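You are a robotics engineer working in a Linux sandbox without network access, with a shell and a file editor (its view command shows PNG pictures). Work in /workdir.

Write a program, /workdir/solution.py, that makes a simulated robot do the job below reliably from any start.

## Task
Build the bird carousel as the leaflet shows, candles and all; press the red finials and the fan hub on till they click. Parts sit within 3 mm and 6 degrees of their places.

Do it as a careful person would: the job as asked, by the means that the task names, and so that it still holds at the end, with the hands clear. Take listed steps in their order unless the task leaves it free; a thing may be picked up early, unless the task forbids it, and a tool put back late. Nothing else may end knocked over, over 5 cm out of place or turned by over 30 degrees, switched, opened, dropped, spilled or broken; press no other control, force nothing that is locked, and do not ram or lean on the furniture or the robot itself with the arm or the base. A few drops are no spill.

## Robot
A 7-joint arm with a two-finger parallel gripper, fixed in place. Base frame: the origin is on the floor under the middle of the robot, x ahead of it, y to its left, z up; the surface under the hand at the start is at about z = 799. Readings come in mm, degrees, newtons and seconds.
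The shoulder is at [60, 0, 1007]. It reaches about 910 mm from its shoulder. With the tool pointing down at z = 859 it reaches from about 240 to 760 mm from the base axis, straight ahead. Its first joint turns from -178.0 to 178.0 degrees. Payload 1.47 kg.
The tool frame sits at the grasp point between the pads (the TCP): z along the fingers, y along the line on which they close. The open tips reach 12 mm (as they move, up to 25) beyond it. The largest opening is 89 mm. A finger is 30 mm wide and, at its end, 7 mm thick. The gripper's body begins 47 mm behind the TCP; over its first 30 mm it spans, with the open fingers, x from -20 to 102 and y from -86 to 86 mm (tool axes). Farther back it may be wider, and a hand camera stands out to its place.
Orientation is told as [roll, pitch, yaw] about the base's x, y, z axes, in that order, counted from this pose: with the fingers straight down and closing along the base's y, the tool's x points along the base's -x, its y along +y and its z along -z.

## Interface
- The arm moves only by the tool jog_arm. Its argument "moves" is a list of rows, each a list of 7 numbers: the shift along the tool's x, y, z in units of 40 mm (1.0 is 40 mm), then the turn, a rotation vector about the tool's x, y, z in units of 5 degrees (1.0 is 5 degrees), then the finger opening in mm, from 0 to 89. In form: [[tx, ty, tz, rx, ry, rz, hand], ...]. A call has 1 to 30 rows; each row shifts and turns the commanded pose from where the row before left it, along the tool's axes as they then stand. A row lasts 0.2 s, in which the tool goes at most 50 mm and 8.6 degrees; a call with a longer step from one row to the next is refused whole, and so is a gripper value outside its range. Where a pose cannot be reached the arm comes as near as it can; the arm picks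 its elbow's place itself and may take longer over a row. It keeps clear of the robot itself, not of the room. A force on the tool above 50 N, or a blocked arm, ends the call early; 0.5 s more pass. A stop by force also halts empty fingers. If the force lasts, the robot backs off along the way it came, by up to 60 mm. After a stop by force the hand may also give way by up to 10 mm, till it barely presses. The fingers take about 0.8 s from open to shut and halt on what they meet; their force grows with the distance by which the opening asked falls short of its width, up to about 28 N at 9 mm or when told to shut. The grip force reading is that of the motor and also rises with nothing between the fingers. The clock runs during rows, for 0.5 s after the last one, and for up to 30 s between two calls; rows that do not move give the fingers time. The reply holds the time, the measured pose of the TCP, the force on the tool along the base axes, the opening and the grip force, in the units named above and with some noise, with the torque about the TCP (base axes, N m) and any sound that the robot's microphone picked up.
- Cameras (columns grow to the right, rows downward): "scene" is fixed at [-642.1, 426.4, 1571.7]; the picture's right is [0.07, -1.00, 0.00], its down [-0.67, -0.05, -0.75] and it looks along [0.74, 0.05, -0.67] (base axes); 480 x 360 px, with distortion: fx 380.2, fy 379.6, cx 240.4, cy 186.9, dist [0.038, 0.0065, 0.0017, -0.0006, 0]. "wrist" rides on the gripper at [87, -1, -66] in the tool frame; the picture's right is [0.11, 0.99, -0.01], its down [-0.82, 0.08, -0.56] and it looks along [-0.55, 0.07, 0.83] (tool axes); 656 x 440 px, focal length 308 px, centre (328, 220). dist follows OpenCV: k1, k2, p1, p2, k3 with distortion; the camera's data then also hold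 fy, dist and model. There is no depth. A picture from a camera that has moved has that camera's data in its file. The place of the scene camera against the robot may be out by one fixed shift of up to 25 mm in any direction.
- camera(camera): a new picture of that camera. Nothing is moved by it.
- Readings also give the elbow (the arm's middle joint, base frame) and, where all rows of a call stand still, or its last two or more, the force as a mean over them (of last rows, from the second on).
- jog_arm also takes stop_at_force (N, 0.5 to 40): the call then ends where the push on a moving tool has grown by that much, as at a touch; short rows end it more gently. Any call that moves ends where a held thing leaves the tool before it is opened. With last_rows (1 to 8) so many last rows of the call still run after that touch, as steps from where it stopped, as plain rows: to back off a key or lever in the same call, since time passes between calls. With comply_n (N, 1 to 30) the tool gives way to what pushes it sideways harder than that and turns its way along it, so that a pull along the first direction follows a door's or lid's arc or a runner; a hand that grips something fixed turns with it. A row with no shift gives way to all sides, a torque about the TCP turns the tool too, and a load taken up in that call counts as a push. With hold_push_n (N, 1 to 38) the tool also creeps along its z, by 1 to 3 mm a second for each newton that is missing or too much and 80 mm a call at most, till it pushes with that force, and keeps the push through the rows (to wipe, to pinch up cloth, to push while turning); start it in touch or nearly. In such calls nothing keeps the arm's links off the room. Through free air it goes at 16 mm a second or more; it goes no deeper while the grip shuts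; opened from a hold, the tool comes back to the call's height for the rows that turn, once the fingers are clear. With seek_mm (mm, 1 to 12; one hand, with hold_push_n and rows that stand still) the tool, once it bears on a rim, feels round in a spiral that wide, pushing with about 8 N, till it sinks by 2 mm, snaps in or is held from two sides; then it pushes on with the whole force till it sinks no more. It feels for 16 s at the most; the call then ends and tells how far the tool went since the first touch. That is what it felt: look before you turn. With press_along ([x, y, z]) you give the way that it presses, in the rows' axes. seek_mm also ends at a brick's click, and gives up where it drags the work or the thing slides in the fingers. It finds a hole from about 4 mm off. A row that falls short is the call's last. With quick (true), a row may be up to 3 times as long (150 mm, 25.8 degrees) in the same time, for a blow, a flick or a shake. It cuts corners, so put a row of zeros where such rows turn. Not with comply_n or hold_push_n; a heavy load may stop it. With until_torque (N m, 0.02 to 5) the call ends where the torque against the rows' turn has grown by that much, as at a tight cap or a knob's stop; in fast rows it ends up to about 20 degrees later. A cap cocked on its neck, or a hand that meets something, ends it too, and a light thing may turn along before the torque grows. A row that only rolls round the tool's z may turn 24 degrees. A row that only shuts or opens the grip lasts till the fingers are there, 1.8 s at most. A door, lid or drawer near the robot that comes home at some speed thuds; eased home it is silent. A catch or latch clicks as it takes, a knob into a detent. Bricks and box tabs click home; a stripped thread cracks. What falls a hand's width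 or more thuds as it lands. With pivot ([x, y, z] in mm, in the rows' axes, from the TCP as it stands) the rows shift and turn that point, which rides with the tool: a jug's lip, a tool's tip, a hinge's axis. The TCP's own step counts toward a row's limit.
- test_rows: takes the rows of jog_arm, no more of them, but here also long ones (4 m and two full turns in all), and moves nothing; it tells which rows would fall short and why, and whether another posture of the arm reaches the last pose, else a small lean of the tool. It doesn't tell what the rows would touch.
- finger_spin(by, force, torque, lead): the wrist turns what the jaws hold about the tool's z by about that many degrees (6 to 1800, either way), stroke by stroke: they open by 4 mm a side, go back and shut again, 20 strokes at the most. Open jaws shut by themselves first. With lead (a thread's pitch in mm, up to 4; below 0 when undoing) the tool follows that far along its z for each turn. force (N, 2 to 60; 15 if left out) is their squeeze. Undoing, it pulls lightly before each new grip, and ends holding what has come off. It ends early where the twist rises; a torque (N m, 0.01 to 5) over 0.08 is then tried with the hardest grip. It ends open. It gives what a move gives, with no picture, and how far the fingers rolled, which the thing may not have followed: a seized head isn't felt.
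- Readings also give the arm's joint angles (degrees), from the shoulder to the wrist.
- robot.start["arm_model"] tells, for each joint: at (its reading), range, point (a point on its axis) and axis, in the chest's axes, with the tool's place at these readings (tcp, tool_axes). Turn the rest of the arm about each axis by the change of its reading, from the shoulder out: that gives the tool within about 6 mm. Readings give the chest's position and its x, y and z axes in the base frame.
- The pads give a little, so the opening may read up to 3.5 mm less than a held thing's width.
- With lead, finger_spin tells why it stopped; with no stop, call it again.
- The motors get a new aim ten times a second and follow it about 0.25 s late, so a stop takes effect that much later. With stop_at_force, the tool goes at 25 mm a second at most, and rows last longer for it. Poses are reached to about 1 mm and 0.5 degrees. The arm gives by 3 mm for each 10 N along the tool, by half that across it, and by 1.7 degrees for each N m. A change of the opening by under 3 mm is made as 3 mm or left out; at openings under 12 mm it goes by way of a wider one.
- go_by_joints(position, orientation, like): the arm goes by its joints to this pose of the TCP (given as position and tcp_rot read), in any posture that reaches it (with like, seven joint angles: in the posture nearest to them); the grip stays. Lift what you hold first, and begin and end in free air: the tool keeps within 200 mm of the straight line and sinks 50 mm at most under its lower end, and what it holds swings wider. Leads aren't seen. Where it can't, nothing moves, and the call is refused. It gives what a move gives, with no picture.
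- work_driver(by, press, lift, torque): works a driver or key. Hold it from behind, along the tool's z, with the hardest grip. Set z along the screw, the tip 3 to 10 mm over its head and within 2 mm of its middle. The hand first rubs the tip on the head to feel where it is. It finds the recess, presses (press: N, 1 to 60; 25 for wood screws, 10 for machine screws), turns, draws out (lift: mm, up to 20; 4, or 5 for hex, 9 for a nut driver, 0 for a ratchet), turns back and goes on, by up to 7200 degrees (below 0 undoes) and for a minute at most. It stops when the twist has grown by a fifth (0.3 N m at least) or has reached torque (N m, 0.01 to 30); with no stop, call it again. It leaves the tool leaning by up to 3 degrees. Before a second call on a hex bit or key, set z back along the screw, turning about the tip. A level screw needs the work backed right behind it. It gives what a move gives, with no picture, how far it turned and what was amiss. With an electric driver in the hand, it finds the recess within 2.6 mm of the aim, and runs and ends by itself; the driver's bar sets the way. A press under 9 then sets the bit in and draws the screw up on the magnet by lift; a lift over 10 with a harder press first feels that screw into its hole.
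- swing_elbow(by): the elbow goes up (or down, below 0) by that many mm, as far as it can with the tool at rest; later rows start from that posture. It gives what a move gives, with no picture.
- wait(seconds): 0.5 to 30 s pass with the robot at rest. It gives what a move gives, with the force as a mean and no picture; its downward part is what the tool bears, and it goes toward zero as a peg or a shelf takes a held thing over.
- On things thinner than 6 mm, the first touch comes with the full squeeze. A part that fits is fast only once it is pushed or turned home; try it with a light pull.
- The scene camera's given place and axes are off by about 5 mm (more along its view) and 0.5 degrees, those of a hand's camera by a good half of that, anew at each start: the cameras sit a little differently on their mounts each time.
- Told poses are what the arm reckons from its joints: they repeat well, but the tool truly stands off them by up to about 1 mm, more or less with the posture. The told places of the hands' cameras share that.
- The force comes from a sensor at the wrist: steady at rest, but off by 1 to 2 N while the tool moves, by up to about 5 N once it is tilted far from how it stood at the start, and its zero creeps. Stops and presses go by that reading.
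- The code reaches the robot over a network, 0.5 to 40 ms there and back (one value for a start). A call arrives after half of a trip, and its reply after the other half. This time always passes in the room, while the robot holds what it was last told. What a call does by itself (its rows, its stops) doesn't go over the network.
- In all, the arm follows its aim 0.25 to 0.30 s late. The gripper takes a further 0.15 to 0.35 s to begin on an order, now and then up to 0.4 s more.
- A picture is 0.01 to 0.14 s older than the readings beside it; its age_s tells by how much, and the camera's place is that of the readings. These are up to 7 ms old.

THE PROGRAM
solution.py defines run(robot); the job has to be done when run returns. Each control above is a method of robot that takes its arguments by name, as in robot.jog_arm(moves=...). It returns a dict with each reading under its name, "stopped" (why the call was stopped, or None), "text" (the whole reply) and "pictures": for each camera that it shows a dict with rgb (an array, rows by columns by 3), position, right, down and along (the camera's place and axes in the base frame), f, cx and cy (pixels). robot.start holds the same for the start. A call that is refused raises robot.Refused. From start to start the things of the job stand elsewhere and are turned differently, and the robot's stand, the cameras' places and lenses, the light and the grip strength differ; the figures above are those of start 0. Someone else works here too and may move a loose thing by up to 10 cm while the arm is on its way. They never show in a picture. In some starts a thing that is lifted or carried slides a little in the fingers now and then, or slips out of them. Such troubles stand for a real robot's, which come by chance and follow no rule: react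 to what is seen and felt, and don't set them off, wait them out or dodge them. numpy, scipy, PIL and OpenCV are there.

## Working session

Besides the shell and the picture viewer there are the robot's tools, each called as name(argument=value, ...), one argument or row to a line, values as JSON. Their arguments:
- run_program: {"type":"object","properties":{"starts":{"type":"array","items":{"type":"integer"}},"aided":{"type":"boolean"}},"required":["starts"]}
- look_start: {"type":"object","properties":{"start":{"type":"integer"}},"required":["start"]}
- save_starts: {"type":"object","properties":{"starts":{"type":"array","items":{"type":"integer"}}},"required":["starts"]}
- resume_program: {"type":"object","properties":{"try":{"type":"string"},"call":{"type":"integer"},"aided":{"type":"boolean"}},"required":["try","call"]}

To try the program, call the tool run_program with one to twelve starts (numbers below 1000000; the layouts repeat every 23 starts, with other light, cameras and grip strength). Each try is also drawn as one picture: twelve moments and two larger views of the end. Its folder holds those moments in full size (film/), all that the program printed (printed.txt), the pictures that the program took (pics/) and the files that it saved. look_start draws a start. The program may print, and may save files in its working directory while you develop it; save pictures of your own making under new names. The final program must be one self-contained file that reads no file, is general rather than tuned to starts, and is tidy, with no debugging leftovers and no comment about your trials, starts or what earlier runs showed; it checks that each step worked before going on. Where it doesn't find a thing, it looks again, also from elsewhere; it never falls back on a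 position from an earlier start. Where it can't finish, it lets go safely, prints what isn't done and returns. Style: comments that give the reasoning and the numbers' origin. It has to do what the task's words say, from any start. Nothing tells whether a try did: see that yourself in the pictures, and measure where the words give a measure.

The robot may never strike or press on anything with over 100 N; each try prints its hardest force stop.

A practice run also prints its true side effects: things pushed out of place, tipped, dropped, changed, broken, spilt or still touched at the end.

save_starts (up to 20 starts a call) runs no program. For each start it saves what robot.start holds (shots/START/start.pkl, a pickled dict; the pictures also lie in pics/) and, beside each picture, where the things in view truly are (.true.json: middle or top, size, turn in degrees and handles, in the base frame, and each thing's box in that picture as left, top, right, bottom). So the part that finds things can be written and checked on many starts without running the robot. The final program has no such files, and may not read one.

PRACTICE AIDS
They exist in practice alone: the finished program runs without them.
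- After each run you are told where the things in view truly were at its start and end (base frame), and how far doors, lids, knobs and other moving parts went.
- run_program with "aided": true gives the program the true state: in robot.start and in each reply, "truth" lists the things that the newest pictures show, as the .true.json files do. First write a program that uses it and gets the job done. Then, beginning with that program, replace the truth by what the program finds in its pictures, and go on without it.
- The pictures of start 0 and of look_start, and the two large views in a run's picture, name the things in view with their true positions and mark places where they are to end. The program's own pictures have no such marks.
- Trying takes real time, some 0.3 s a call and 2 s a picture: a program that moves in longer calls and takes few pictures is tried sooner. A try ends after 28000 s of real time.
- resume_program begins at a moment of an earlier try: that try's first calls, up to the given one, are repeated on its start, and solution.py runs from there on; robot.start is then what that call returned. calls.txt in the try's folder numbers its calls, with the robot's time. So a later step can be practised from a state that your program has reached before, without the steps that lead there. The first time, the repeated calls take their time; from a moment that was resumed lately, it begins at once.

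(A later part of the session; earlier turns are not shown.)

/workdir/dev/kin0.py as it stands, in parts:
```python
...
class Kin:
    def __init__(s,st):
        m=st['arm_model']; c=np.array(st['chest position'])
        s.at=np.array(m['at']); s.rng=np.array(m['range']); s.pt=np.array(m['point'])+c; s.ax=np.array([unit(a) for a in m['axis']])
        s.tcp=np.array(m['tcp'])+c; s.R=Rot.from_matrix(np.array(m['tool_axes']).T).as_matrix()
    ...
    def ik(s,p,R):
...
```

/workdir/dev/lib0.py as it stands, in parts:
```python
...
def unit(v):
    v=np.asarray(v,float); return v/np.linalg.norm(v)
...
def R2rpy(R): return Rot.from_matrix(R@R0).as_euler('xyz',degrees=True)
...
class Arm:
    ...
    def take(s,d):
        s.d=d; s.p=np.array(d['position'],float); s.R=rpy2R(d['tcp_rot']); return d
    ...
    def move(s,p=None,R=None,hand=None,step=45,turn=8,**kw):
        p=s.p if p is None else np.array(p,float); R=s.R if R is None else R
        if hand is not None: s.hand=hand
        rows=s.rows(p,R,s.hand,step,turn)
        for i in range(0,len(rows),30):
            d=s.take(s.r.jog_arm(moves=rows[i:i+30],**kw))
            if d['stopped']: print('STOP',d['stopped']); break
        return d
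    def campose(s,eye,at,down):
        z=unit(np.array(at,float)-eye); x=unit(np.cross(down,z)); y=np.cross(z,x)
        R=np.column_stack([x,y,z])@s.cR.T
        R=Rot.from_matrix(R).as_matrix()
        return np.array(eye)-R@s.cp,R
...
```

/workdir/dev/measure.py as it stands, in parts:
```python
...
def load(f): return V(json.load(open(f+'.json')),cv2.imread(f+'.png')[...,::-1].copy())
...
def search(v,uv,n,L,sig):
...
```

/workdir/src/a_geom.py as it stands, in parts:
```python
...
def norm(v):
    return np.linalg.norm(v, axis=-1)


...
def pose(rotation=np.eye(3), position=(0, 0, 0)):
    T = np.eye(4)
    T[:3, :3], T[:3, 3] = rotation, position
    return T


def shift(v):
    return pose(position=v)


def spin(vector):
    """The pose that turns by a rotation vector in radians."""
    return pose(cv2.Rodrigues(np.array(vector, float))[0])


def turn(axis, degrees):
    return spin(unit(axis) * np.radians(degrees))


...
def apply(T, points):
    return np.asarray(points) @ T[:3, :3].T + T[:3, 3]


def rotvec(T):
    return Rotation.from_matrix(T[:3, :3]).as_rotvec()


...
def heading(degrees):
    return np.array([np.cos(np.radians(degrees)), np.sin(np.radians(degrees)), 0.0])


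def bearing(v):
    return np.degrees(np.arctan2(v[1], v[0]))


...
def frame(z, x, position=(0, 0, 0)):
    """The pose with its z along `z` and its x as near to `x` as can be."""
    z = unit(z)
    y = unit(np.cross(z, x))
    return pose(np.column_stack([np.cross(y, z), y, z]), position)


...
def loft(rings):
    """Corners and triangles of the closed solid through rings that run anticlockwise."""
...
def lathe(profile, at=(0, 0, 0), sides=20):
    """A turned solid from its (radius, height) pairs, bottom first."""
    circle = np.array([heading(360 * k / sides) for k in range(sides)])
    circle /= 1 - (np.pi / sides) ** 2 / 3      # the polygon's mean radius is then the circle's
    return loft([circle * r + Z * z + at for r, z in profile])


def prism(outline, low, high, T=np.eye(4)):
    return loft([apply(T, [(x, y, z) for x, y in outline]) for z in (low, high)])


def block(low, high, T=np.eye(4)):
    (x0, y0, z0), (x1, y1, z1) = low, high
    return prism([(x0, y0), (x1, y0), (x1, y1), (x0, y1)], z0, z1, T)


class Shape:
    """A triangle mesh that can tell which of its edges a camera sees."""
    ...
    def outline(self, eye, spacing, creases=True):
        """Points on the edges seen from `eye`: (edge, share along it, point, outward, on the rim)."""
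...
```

```bash
cd /workdir
cat > src/b_kit.py <<'E'


# ---------------------------------------------------------------------------------------------
# The kit. Sizes are those of a mid-sized kit, from outlines fitted to close-up pictures; a kit
# differs from them by one common factor, which is measured on the base. Each part's z points up
# in the finished carousel. Pegs have about 0.4 mm of play a side in their holes.
# ---------------------------------------------------------------------------------------------

PLATE_TOP, SOCKET_TOP = 18.0, 31.0              # above the base's underside
CUPS = [66 * heading(a) for a in (50, 130, 230, 310)]
SOCKETS = [64 * X, -64 * X]                     # the bridge's end holes are as far apart
DISC_TOP, PIN_TOP, COLLAR_TOP, SPINDLE_TOP = 24.0, 32.0, 139.0, 151.3   # above the turntable's foot
PINS = [29 * Y, -29 * Y]
PILLAR_FOOT, PILLAR_SHOULDER, PILLAR_TOP = 12.0, 107.0, 127.0
BRIDGE_TOP, HUB_TOP, FINIAL_TOP, VANE_PEG = 11.0, 18.0, 25.0, 13.3
HUB_HOLE = 16.0                                 # radius at which the six square holes lie
RACK_TOP, BOARD_TOP = 17.0, 19.0                # the boards that hold the candles and the vanes
RACK_HOLES = {'candle': [(-3, -23), (45, -23), (93, -23), (95, 23)], 'pillar': [(-2, 24), (46, 24)]}


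def ring(radius, at):
    """The rim of a hole in a flat face, as a disc without thickness."""
    return lathe([(radius, -0.01), (radius, 0.01)], at, 14)


def base_solids():
    def tube(outer, inner, at):
        return [lathe([(outer, PLATE_TOP), (outer, SOCKET_TOP)], at, 14), ring(inner, at + SOCKET_TOP * Z)]

    solids = [lathe([(83.7, 0), (85.7, 2.5), (85.7, 12.8), (81.7, PLATE_TOP)], sides=56)]
    solids += tube(7.5, 3.2, 0 * X)
    for at in SOCKETS:
        solids += tube(8.5, 4.2, at)
    for at in CUPS:
        solids += tube(8.8, 6.7, at) + [ring(13.4, at + (PLATE_TOP + 0.7) * Z)]
    return solids


def turntable_solids():
    shaft = [(7.8, DISC_TOP), (5.3, 31.6), (5.3, 58.5), (7.4, 66.8), (7.4, 81), (4, 88.3), (2.95, 88.3),
             (2.95, 136.2), (3.7, 136.2), (3.7, COLLAR_TOP), (2.95, COLLAR_TOP), (2.95, 150), (1.8, SPINDLE_TOP)]
    return [lathe([(2.8, 0), (2.8, 15.8)], sides=10), lathe([(41.8, 15.8), (41.8, DISC_TOP)], sides=40),
            lathe(shaft, sides=12)] + [lathe([(1.9, DISC_TOP), (1.9, PIN_TOP)], at, 8) for at in PINS]


def bird_solids():
    # Elliptic sections from tail to beak: x, bottom, top, half width.
    sections = [(-20.9, 25.9, 28.2, 2.9), (-16, 21.9, 28.2, 4.2), (-10, 17.8, 28.2, 5.9), (-4, 14.9, 29.7, 7.8),
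                (2, 14.1, 31.5, 8.4), (7, 16.1, 34.2, 7.2), (11, 20, 38.8, 5.8), (15, 31.3, 38.8, 3.6),
                (18, 33.7, 37.6, 2.5), (22.1, 34.5, 35.6, 0.6)]
    circle = [heading(a) for a in range(0, 360, 30)]
    body = [[(x, w * c, (low + high + (high - low) * s) / 2) for c, s, _ in circle] for x, low, high, w in sections]
    return [loft(body), lathe([(7.9, 0), (7.9, 13.9)], sides=16)]


def candle_solids():
    return [lathe([(5.4, 0), (6.4, 1), (6.4, 51.5), (2.4, 57.5)], sides=16)]


def pillar_solids():
    return [lathe([(2.8, 0), (3.8, 1), (3.8, PILLAR_FOOT), (7.9, PILLAR_FOOT), (7.9, 22.4), (6.7, 27), (7.9, 31.8),
                   (7.9, 87.5), (6.7, 92), (7.9, 96.8), (7.9, PILLAR_SHOULDER), (3.8, PILLAR_SHOULDER),
                   (3.8, 126), (2.8, PILLAR_TOP)], sides=14)]


def bridge_solids():
    holes = [ring(4.5, at + z * Z) for at in (*SOCKETS, 0 * X) for z in (0, BRIDGE_TOP)]
    return [block((-79, -11, 0), (79, 11, BRIDGE_TOP))] + holes


def finial_solids():
    return [lathe([(9.4, 0), (9.35, 6), (9, 15.5), (6, 20), (0.4, FINIAL_TOP)]), ring(4.2, 0 * Z)]


def hub_solids():
    low, high = (HUB_HOLE - 3.2, -3.2, HUB_TOP - 0.01), (HUB_HOLE + 3.2, 3.2, HUB_TOP + 0.01)
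    holes = [block(low, high, turn(Z, 60 * k)) for k in range(6)]
    return [lathe([(24, 0), (24, HUB_TOP)], sides=32), ring(3.3, 0 * Z)] + holes


def vane_solids():
    """The origin is where the peg leaves the stem; the blade lies along x, pitched by 30 degrees."""
    half = [(32.3, 7.1), (60, 18.1), (67.5, 20), (70.3, 19.2), (72, 16.9), (74.1, 13), (76.8, 7), (78, 2)]
    blade = prism([(x, -y) for x, y in half] + half[::-1], -1, 1, shift(6.2 * Z) @ turn(X, 30))
    return [block((-4.1, -4.85, 0), (35.8, 4.85, 12.3)), block((-2.8, -2.8, -VANE_PEG), (2.8, 2.8, 0)), blade]


SOLIDS = {'base': base_solids(), 'turntable': turntable_solids(), 'bird': bird_solids(),
          'candle': candle_solids(), 'pillar': pillar_solids(), 'bridge': bridge_solids(),
          'finial': finial_solids(), 'hub': hub_solids(), 'vane': vane_solids(),
          'rack': [block((-112.5, -42, 0), (112.5, 42, RACK_TOP))],
          'board': [block((-100, -56, 0), (100, 56, BOARD_TOP))]}


class Body:
    """A rigid thing of known shape, and where it is believed to be."""

    def __init__(self, kind, shape, T):
        self.kind, self.shape, self.pose = kind, shape, T

    @property
    def middle(self):
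        return apply(self.pose, self.shape.middle)

    def moved(self, T):
        return Body(self.kind, self.shape, T)

    def hides(self, eye, points):
        back = inv(self.pose)
        return self.shape.hides(apply(back, eye), apply(back, points))


# ---------------------------------------------------------------------------------------------
# The hand, in the tool frame. Sizes are from the robot's description and its own pictures.
# ---------------------------------------------------------------------------------------------

WIDE_OPEN = 89


def tip_reach(opening):
    """How far the fingertips stand beyond the TCP; they swing on an arc (felt against a table)."""
    return float(np.interp(opening, (0, 8, 15, 30, 50, 70, 89), (24.3, 25, 25.2, 24.8, 22.8, 18.7, 12.4)))


def finger_boxes(opening):
    """(low, high) corners of each finger's plate, the rib on its back, its knuckle and its links."""
    g, tip = opening / 2, tip_reach(opening)
    one = [((-15, g, tip - 41), (15, g + 7.2, tip)), ((-8, g + 7, tip - 41), (8, g + 12, tip - 12)),
           ((-15, g + 1, tip - 60), (15, g + 24, tip - 38)), ((-19, 0, -80), (19, g + 42, tip - 56))]
    return one + [((x0, -y1, z0), (x1, -y0, z1)) for (x0, y0, z0), (x1, y1, z1) in one]


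# The camera on its bracket, the gripper's housing, and the wrist behind it.
HAND_BOXES = [((0, -22, -100), (104, 22, -47)), ((-20, -50, -80), (20, 50, -47)),
              ((-42, -58, -150), (60, 58, -75)), ((-48, -48, -290), (48, 48, -150))]
E
cat > src/c_vision.py <<'E'


# ---------------------------------------------------------------------------------------------
# Seeing: known shapes are laid over the edges in the hand camera's pictures
# ---------------------------------------------------------------------------------------------

def told_camera(picture):
    axes = np.column_stack([picture['right'], picture['down'], picture['along']])
    return pose(Rotation.from_matrix(axes).as_matrix(), picture['position'])


def nudge(x):
    """A small motion: three shifts and a rotation vector in degrees."""
    return shift(x[:3]) @ spin(np.radians(x[3:6]))


def sample(image, pixels, how=cv2.INTER_LINEAR):
    return cv2.remap(image, pixels.astype(np.float32), None, how, borderMode=cv2.BORDER_REPLICATE)


class View:
    """A picture of the hand camera; `mount_error` takes the told camera pose to the true one."""

    def __init__(self, picture, tool, opening, mount_error=np.eye(4)):
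        self.told, self.tool = told_camera(picture), tool
        self.focal = picture['f']
        self.centre = np.array([picture['cx'], picture['cy']]) - 0.5
        rgb = picture['rgb'].astype(np.float32) / 255
        self.size = np.array(rgb.shape[1::-1])
        self.lab = cv2.GaussianBlur(cv2.cvtColor(rgb, cv2.COLOR_RGB2Lab), (0, 0), 0.7)
        self.light = cv2.GaussianBlur(cv2.pow(rgb, 2.2), (0, 0), 0.6)
        self.fingers = Body('fingers', Shape([block(*box) for box in finger_boxes(opening)]), tool)
        self.ridges = None
        self.correct(mount_error)

    def correct(self, mount_error):
        self.pose = self.told @ mount_error
        self.eye, self.back = self.pose[:3, 3], inv(self.pose)
        covered = np.zeros(self.lab.shape[:2], np.uint8)
        corners = self.project(apply(self.tool, self.fingers.shape.corners))
        for box in np.split(corners, len(finger_boxes(0))):
            cv2.fillConvexPoly(covered, cv2.convexHull(np.clip(box, -3000, 3000).astype(np.int32)), 1)
        # 1 where the picture shows the room, 0 on the fingers and (by replication) beyond its border.
        self.clear = 1 - cv2.dilate(covered, np.ones((15, 15)))
        self.clear[[0, -1]] = self.clear[:, [0, -1]] = 0

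    def project(self, points):
        p = apply(self.back, points)
        return p[..., :2] / np.maximum(p[..., 2:], 1) * self.focal + self.centre

    def inside(self, pixels, margin=3):
        return np.all((pixels > margin) & (pixels < self.size - 1 - margin), -1)

    def cells(self, pixels):
        u, v = np.moveaxis(np.clip(pixels + 0.5, 0, self.size - 1).astype(int), -1, 0)
        return v, u

    def shows(self, points):
        return self.clear[self.cells(self.project(points))] > 0

    def grain(self, point):
        """Millimetres per pixel at a point."""
        return max(apply(self.back, point)[2], 50) / self.focal

    def contour(self, body, others=None, step=2.5, creases=True):
        """The body's visible edge points, a step of pixels apart: (points, outward, weights), body frame."""
        grain = self.grain(body.middle)
        _, _, points, outward, rim = body.shape.outline(apply(inv(body.pose), self.eye), step * grain, creases)
        world = apply(body.pose, points)
        keep = self.inside(self.project(world))
        if others is not None:
            # Points right beside something in front are dropped too: its edge would pass for theirs.
            aside = 2.5 * grain * outward @ body.pose[:3, :3].T
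            for other in (self.fingers, *others):
                k = np.flatnonzero(keep)
                probes = np.vstack([world[k], world[k] + aside[k]])
                keep[k] = ~other.hides(self.eye, probes).reshape(2, -1).any(0)
        return points[keep], outward[keep], np.where(rim[keep], 1.0, 0.4)

    def traces(self, T, points, outward):
        """Contour points at pose T: their places, their pixels and the contour's normals in the picture."""
        world = apply(T, points)
        return world, self.project(world), unit((outward @ (self.back @ T)[:3, :3].T)[:, :2])

    def slopes(self, world, pixels, normals):
        """Pixels that each point moves along its normal for a millimetre along each base axis."""
        depth = apply(self.back, world)[:, 2:]
        along = -np.sum(normals * (pixels - self.centre), 1)
        return np.c_[normals * self.focal, along] / np.maximum(depth, 1) @ self.back[:3, :3]

    def edges_near(self, pixels, normals, reach):
        """Offset along each normal to the likeliest edge, and how clear that edge is (0 to 1)."""
        steps = np.arange(-int(2 * reach) - 2, int(2 * reach) + 2.1, 0.5)
        lines = pixels[:, None] + steps[:, None] * normals[:, None]
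        sideways = normals[:, None, ::-1] * (-1, 1)

        def contrast(image):
            profile = sum(sample(image, lines + k * sideways, cv2.INTER_CUBIC) for k in (-1.2, 0, 1.2)) / 3
            return norm(profile[:, 2:] - profile[:, :-2])

        seen, steps, rows = contrast(self.lab), steps[1:-1], np.arange(len(pixels))
        peaks = seen[:, 1:-1] * (seen[:, 1:-1] >= np.maximum(seen[:, 2:], seen[:, :-2]))
        clarity = np.clip((peaks - 1) / 4, 0, 1)        # wood grain and noise stay near 1 Lab unit a pixel
        best = np.argmax(clarity * np.exp(-steps[1:-1] ** 2 / (2 * reach ** 2)), 1)
        clarity, best = clarity[rows, best], best + 1
        # A lens blurs light, not gamma-coded values: only in linear light is an edge where it truly is.
        linear = contrast(self.light)
        for _ in range(2):
            best = np.clip(best + np.argmax([linear[rows, best + k] for k in (-1, 0, 1)], 0) - 1, 1, len(steps) - 2)
        a, b, c = (linear[rows, best + k] for k in (-1, 0, 1))
        return steps[best] + np.clip(0.25 * (a - c) / np.minimum(a - 2 * b + c, -1e-9), -0.5, 0.5), clarity

    def edge_near(self, pixels, normals):
        """How clearly an edge across each normal passes within about two pixels (0 to 1)."""
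        if self.ridges is None:
            gx, gy = (cv2.Sobel(self.lab, -1, k, 1 - k, scale=1 / 8) for k in (1, 0))
            xx, xy, yy = (cv2.GaussianBlur(cv2.transform(g, np.ones((1, 3))), (0, 0), 0.7)
                          for g in (gx * gx, gx * gy, gy * gy))
            across = [np.sqrt(np.abs(c * c * xx + 2 * c * s * xy + s * s * yy))
                      for c, s, _ in (heading(22.5 * k).tolist() for k in range(8))]
            maps = [np.clip((across[k] - across[k - 4] - 0.7) * 80, 0, 255).astype(np.uint8) for k in range(8)]
            self.ridges = np.array([cv2.GaussianBlur(cv2.dilate(m, np.ones((3, 3))), (0, 0), 1) for m in maps])
        direction = np.round(bearing(normals.T) / 22.5).astype(int) % 8
        return self.ridges[(direction, *self.cells(pixels))] / 255


def sweep(body, views, offsets):
    """Share of the body's contour that lies on edges, for each of many small shifts of the body."""
    hits, count = np.zeros(len(offsets)), np.zeros(len(offsets))
    for view in views:
        step = max(3.0, body.shape.radius / view.grain(body.middle) / 10)
        _, pixels, normals = view.traces(body.pose, *view.contour(body, None, step, False)[:2])
        pixels = pixels + (view.project(body.middle + offsets) - view.project(body.middle))[:, None]
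        clear = view.clear[view.cells(pixels)]
        hits += np.sum(view.edge_near(pixels, normals) * clear, 1)
        count += clear.sum(1)
    return hits / (count + 5)


def lattice(radius, step, heights=(0,)):
    ticks = np.arange(-int(radius / step), int(radius / step) + 1) * step
    offsets = np.array(list(itertools.product(ticks, ticks, heights)), float)
    return offsets[norm(offsets[:, :2]) <= radius]


def fit(body, views, others, slack, axes=None, reaches=(5, 3, 2, 1.3, 1, 1), start=None):
    """Pull the body's contour onto the edges. Returns the pose and the share of contour that matched.

    `slack` tells how far the pose may be off (mm, degrees) along and about `axes`; by default these
    are the base's axes at the body's middle. The search narrows through `reaches` (pixels).
    """
    axes = shift(body.middle) if axes is None else axes
    stiffness = 1 / np.maximum(np.array(slack, float), 1e-3) ** 2
    T, match = body.pose if start is None else start, 0.0
    for reach in reaches:
        moved = inv(axes) @ T @ inv(body.pose) @ axes
        pivot = (axes @ moved)[:3, 3]
        rows, gaps, weights, possible = [], [], [], 8.0
        for view in views:
            points, outward, weight = view.contour(body.moved(T), others)
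            if len(points) < 4:
                continue
            world, pixels, normals = view.traces(T, points, outward)
            gap, clarity = view.edges_near(pixels, normals, reach)
            slope = view.slopes(world, pixels, normals)
            rows.append(np.c_[slope @ axes[:3, :3], np.radians(np.cross(world - pivot, slope)) @ axes[:3, :3]])
            gaps.append(gap)
            weights.append(weight * clarity)
            possible += weight.sum()
        if not rows:
            return T, 0.0
        J, gap, weight = np.vstack(rows), np.concatenate(gaps), np.concatenate(weights)
        so_far = np.r_[moved[:3, 3], np.degrees(rotvec(moved))]
        x = np.zeros(6)
        for _ in range(3):
            # Neighbouring points err alike, so each counts as if it were only good to `reach` pixels.
            w = weight / (1 + (2 * (gap - J @ x) / reach) ** 2) / reach ** 2
            x = np.linalg.solve(J.T @ (J * w[:, None]) + np.diag(stiffness), J.T @ (w * gap) - stiffness * so_far)
        here = pose(axes[:3, :3], pivot)
        T = here @ nudge(x) @ inv(here) @ T
        match = np.sum(weight * np.exp(-(gap - J @ x) ** 2)) / possible
    return T, match


def calibrate(T, scale, views):
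    """Fit the base's pose, the kit's scale and the camera's mounting error to views from all round it."""
    error = np.zeros(6)
    # The camera's told place is good to 3 mm and 0.3 degrees; the base lies flat.
    stiffness = 1 / np.array([20, 20, 20, 20, 0.1, 3, 3, 3, 0.3, 0.3, 0.3]) ** 2
    for reach in (8, 7, 6, 5, 4, 3, 3, 2, 2, 1.5, 1, 1, 1):
        base = Body('base', Shape(SOLIDS['base'], scale), T)
        rows, gaps, weights, possible = [], [], [], 0
        for view in views:
            view.correct(nudge(error))
            points, outward, weight = view.contour(base, [])
            world, pixels, normals = view.traces(T, points, outward)
            gap, clarity = view.edges_near(pixels, normals, reach)
            slope, arm, R = view.slopes(world, pixels, normals), world - T[:3, 3], view.pose[:3, :3]
            rows.append(np.c_[slope, np.radians(np.cross(arm, slope)[:, 2]), np.sum(arm * slope, 1),
                              -slope @ R, -np.radians(np.cross(world - view.eye, slope)) @ R])
            gaps.append(gap)
            # The plate's rounded rim shows differently in each light; the sockets' rims are crisp.
            weights.append(weight * clarity * np.where((norm(points[:, :2]) > 80.5 * scale) & (reach < 3), 0.05, 1))
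            possible += weight.sum()
        J, gap, weight = np.vstack(rows), np.concatenate(gaps), np.concatenate(weights)
        x = np.zeros(11)
        for _ in range(3):
            w = weight / (1 + (2 * (gap - J @ x) / reach) ** 2) / reach ** 2
            x = np.linalg.solve(J.T @ (J * w[:, None]) + np.diag(stiffness),
                                J.T @ (w * gap) - stiffness * np.r_[np.zeros(5), error])
        T, scale, error = shift(x[:3]) @ T @ turn(Z, x[3]), scale * (1 + x[4]), error + x[5:]
    return T, scale, nudge(error), np.sum(weight * np.exp(-(gap - J @ x) ** 2)) / possible
E
cat > dev/common.py <<'E'
import os
os.environ.setdefault('OMP_NUM_THREADS','1'); os.environ.setdefault('OPENBLAS_NUM_THREADS','1')
import sys,json,pickle,glob,time
for _f in sorted(glob.glob('/workdir/src/*.py')): exec(compile(open(_f).read(),_f,'exec'))
np.set_printoptions(suppress=True,precision=2,linewidth=160)
R0=np.diag([-1.,1,-1])
def toolpose(r): return pose(Rotation.from_euler('xyz',r['tcp_rot'],degrees=True).as_matrix()@R0,r['position'])
def grid(ims,cols,out):
    H=max(i.shape[0] for i in ims);W=max(i.shape[1] for i in ims)
    ims=[np.dstack([i]*3) if i.ndim==2 else i for i in ims]
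    ims=[np.pad(np.clip(i,0,255).astype(np.uint8),((0,H-i.shape[0]),(0,W-i.shape[1]),(0,0))) for i in ims]
    while len(ims)%cols: ims.append(ims[0]*0)
    cv2.imwrite(out,np.vstack([np.hstack(ims[i:i+cols]) for i in range(0,len(ims),cols)]))
def bgr(lab): return np.clip(cv2.cvtColor(lab.astype(np.float32),cv2.COLOR_Lab2BGR)*255,0,255).astype(np.uint8)
def label(im,t,at=(3,14)):
    cv2.putText(im,t,at,0,0.45,(0,0,0),3); cv2.putText(im,t,at,0,0.45,(255,255,255),1); return im
def overlay(view,bodies,others=(),size=400,text='',pad=12):
    U=[view.project(apply(b.pose,view.contour(b,[o for o in others if o is not b])[0])) for b in bodies]
    uv=np.vstack(U)
    if len(uv)<2: uv=np.array([[0,0],[656,440.]])
    c=(uv.min(0)+uv.max(0))/2; h=np.ptp(uv,axis=0).max()/2+pad; k=size/2/h
    M=-np.array([[k,0,size/2-k*c[0]],[0,k,size/2-k*c[1]]]); M[:,2]+=size
    im=cv2.warpAffine(bgr(view.lab),M,(size,size),flags=cv2.INTER_CUBIC)
    for i,u in enumerate(U):
        for p in u@M[:,:2].T+M[:,2]: cv2.circle(im,tuple(int(round(a*16)) for a in p),14,[(0,255,0),(255,255,0),(255,0,255),(0,255,255)][i%4],-1,cv2.LINE_AA,4)
    return label(im,text)
def start_truth(s):
    th={}
    for c in ('scene','wrist'):
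        for t in json.load(open(f'/workdir/shots/{s%23}/pics/000_{c}.true.json'))['things']: th[(t['name'],tuple(t['centre']))]=t
    return list(th.values())
E
cat dev/lib0.py dev/kin0.py > solution.py; cat >> solution.py <<'E'
import pickle,time
def run(robot):
    a=Arm(robot); k=Kin(robot.start); log=[]
    a.move([*a.p[:2],1130])
    views=[(400,az) for az in (-5,20,45,70,95)]+[(600,az) for az in (85,66,47,28,9,-10)]
    for i,(r,az) in enumerate(views):
        h=np.array([np.cos(np.radians(az)),np.sin(np.radians(az)),0])
        eye=np.array([60,0,1200.])+h*r
        p,R=a.campose(eye,eye-[0,0,1],-h)
        if i==0:
            q,e=k.ik(p,R)
            try: a.take(robot.go_by_joints(position=p.tolist(),orientation=R2rpy(R).tolist(),like=q.tolist()))
            except robot.Refused as ex: print('refused',ex); return
        else: a.take(robot.jog_arm(moves=a.rows(p,R,89)+[[0,0,0,0,0,0,89]]))
        d=robot.camera(camera='wrist')
        log.append(dict(read={x:y for x,y in a.d.items() if x not in('pictures','truth')},pic=d['pictures']['wrist'],truth=d.get('truth')))
    pickle.dump(log,open('survey.pkl','wb'))
E
```

```text
(no output)
```

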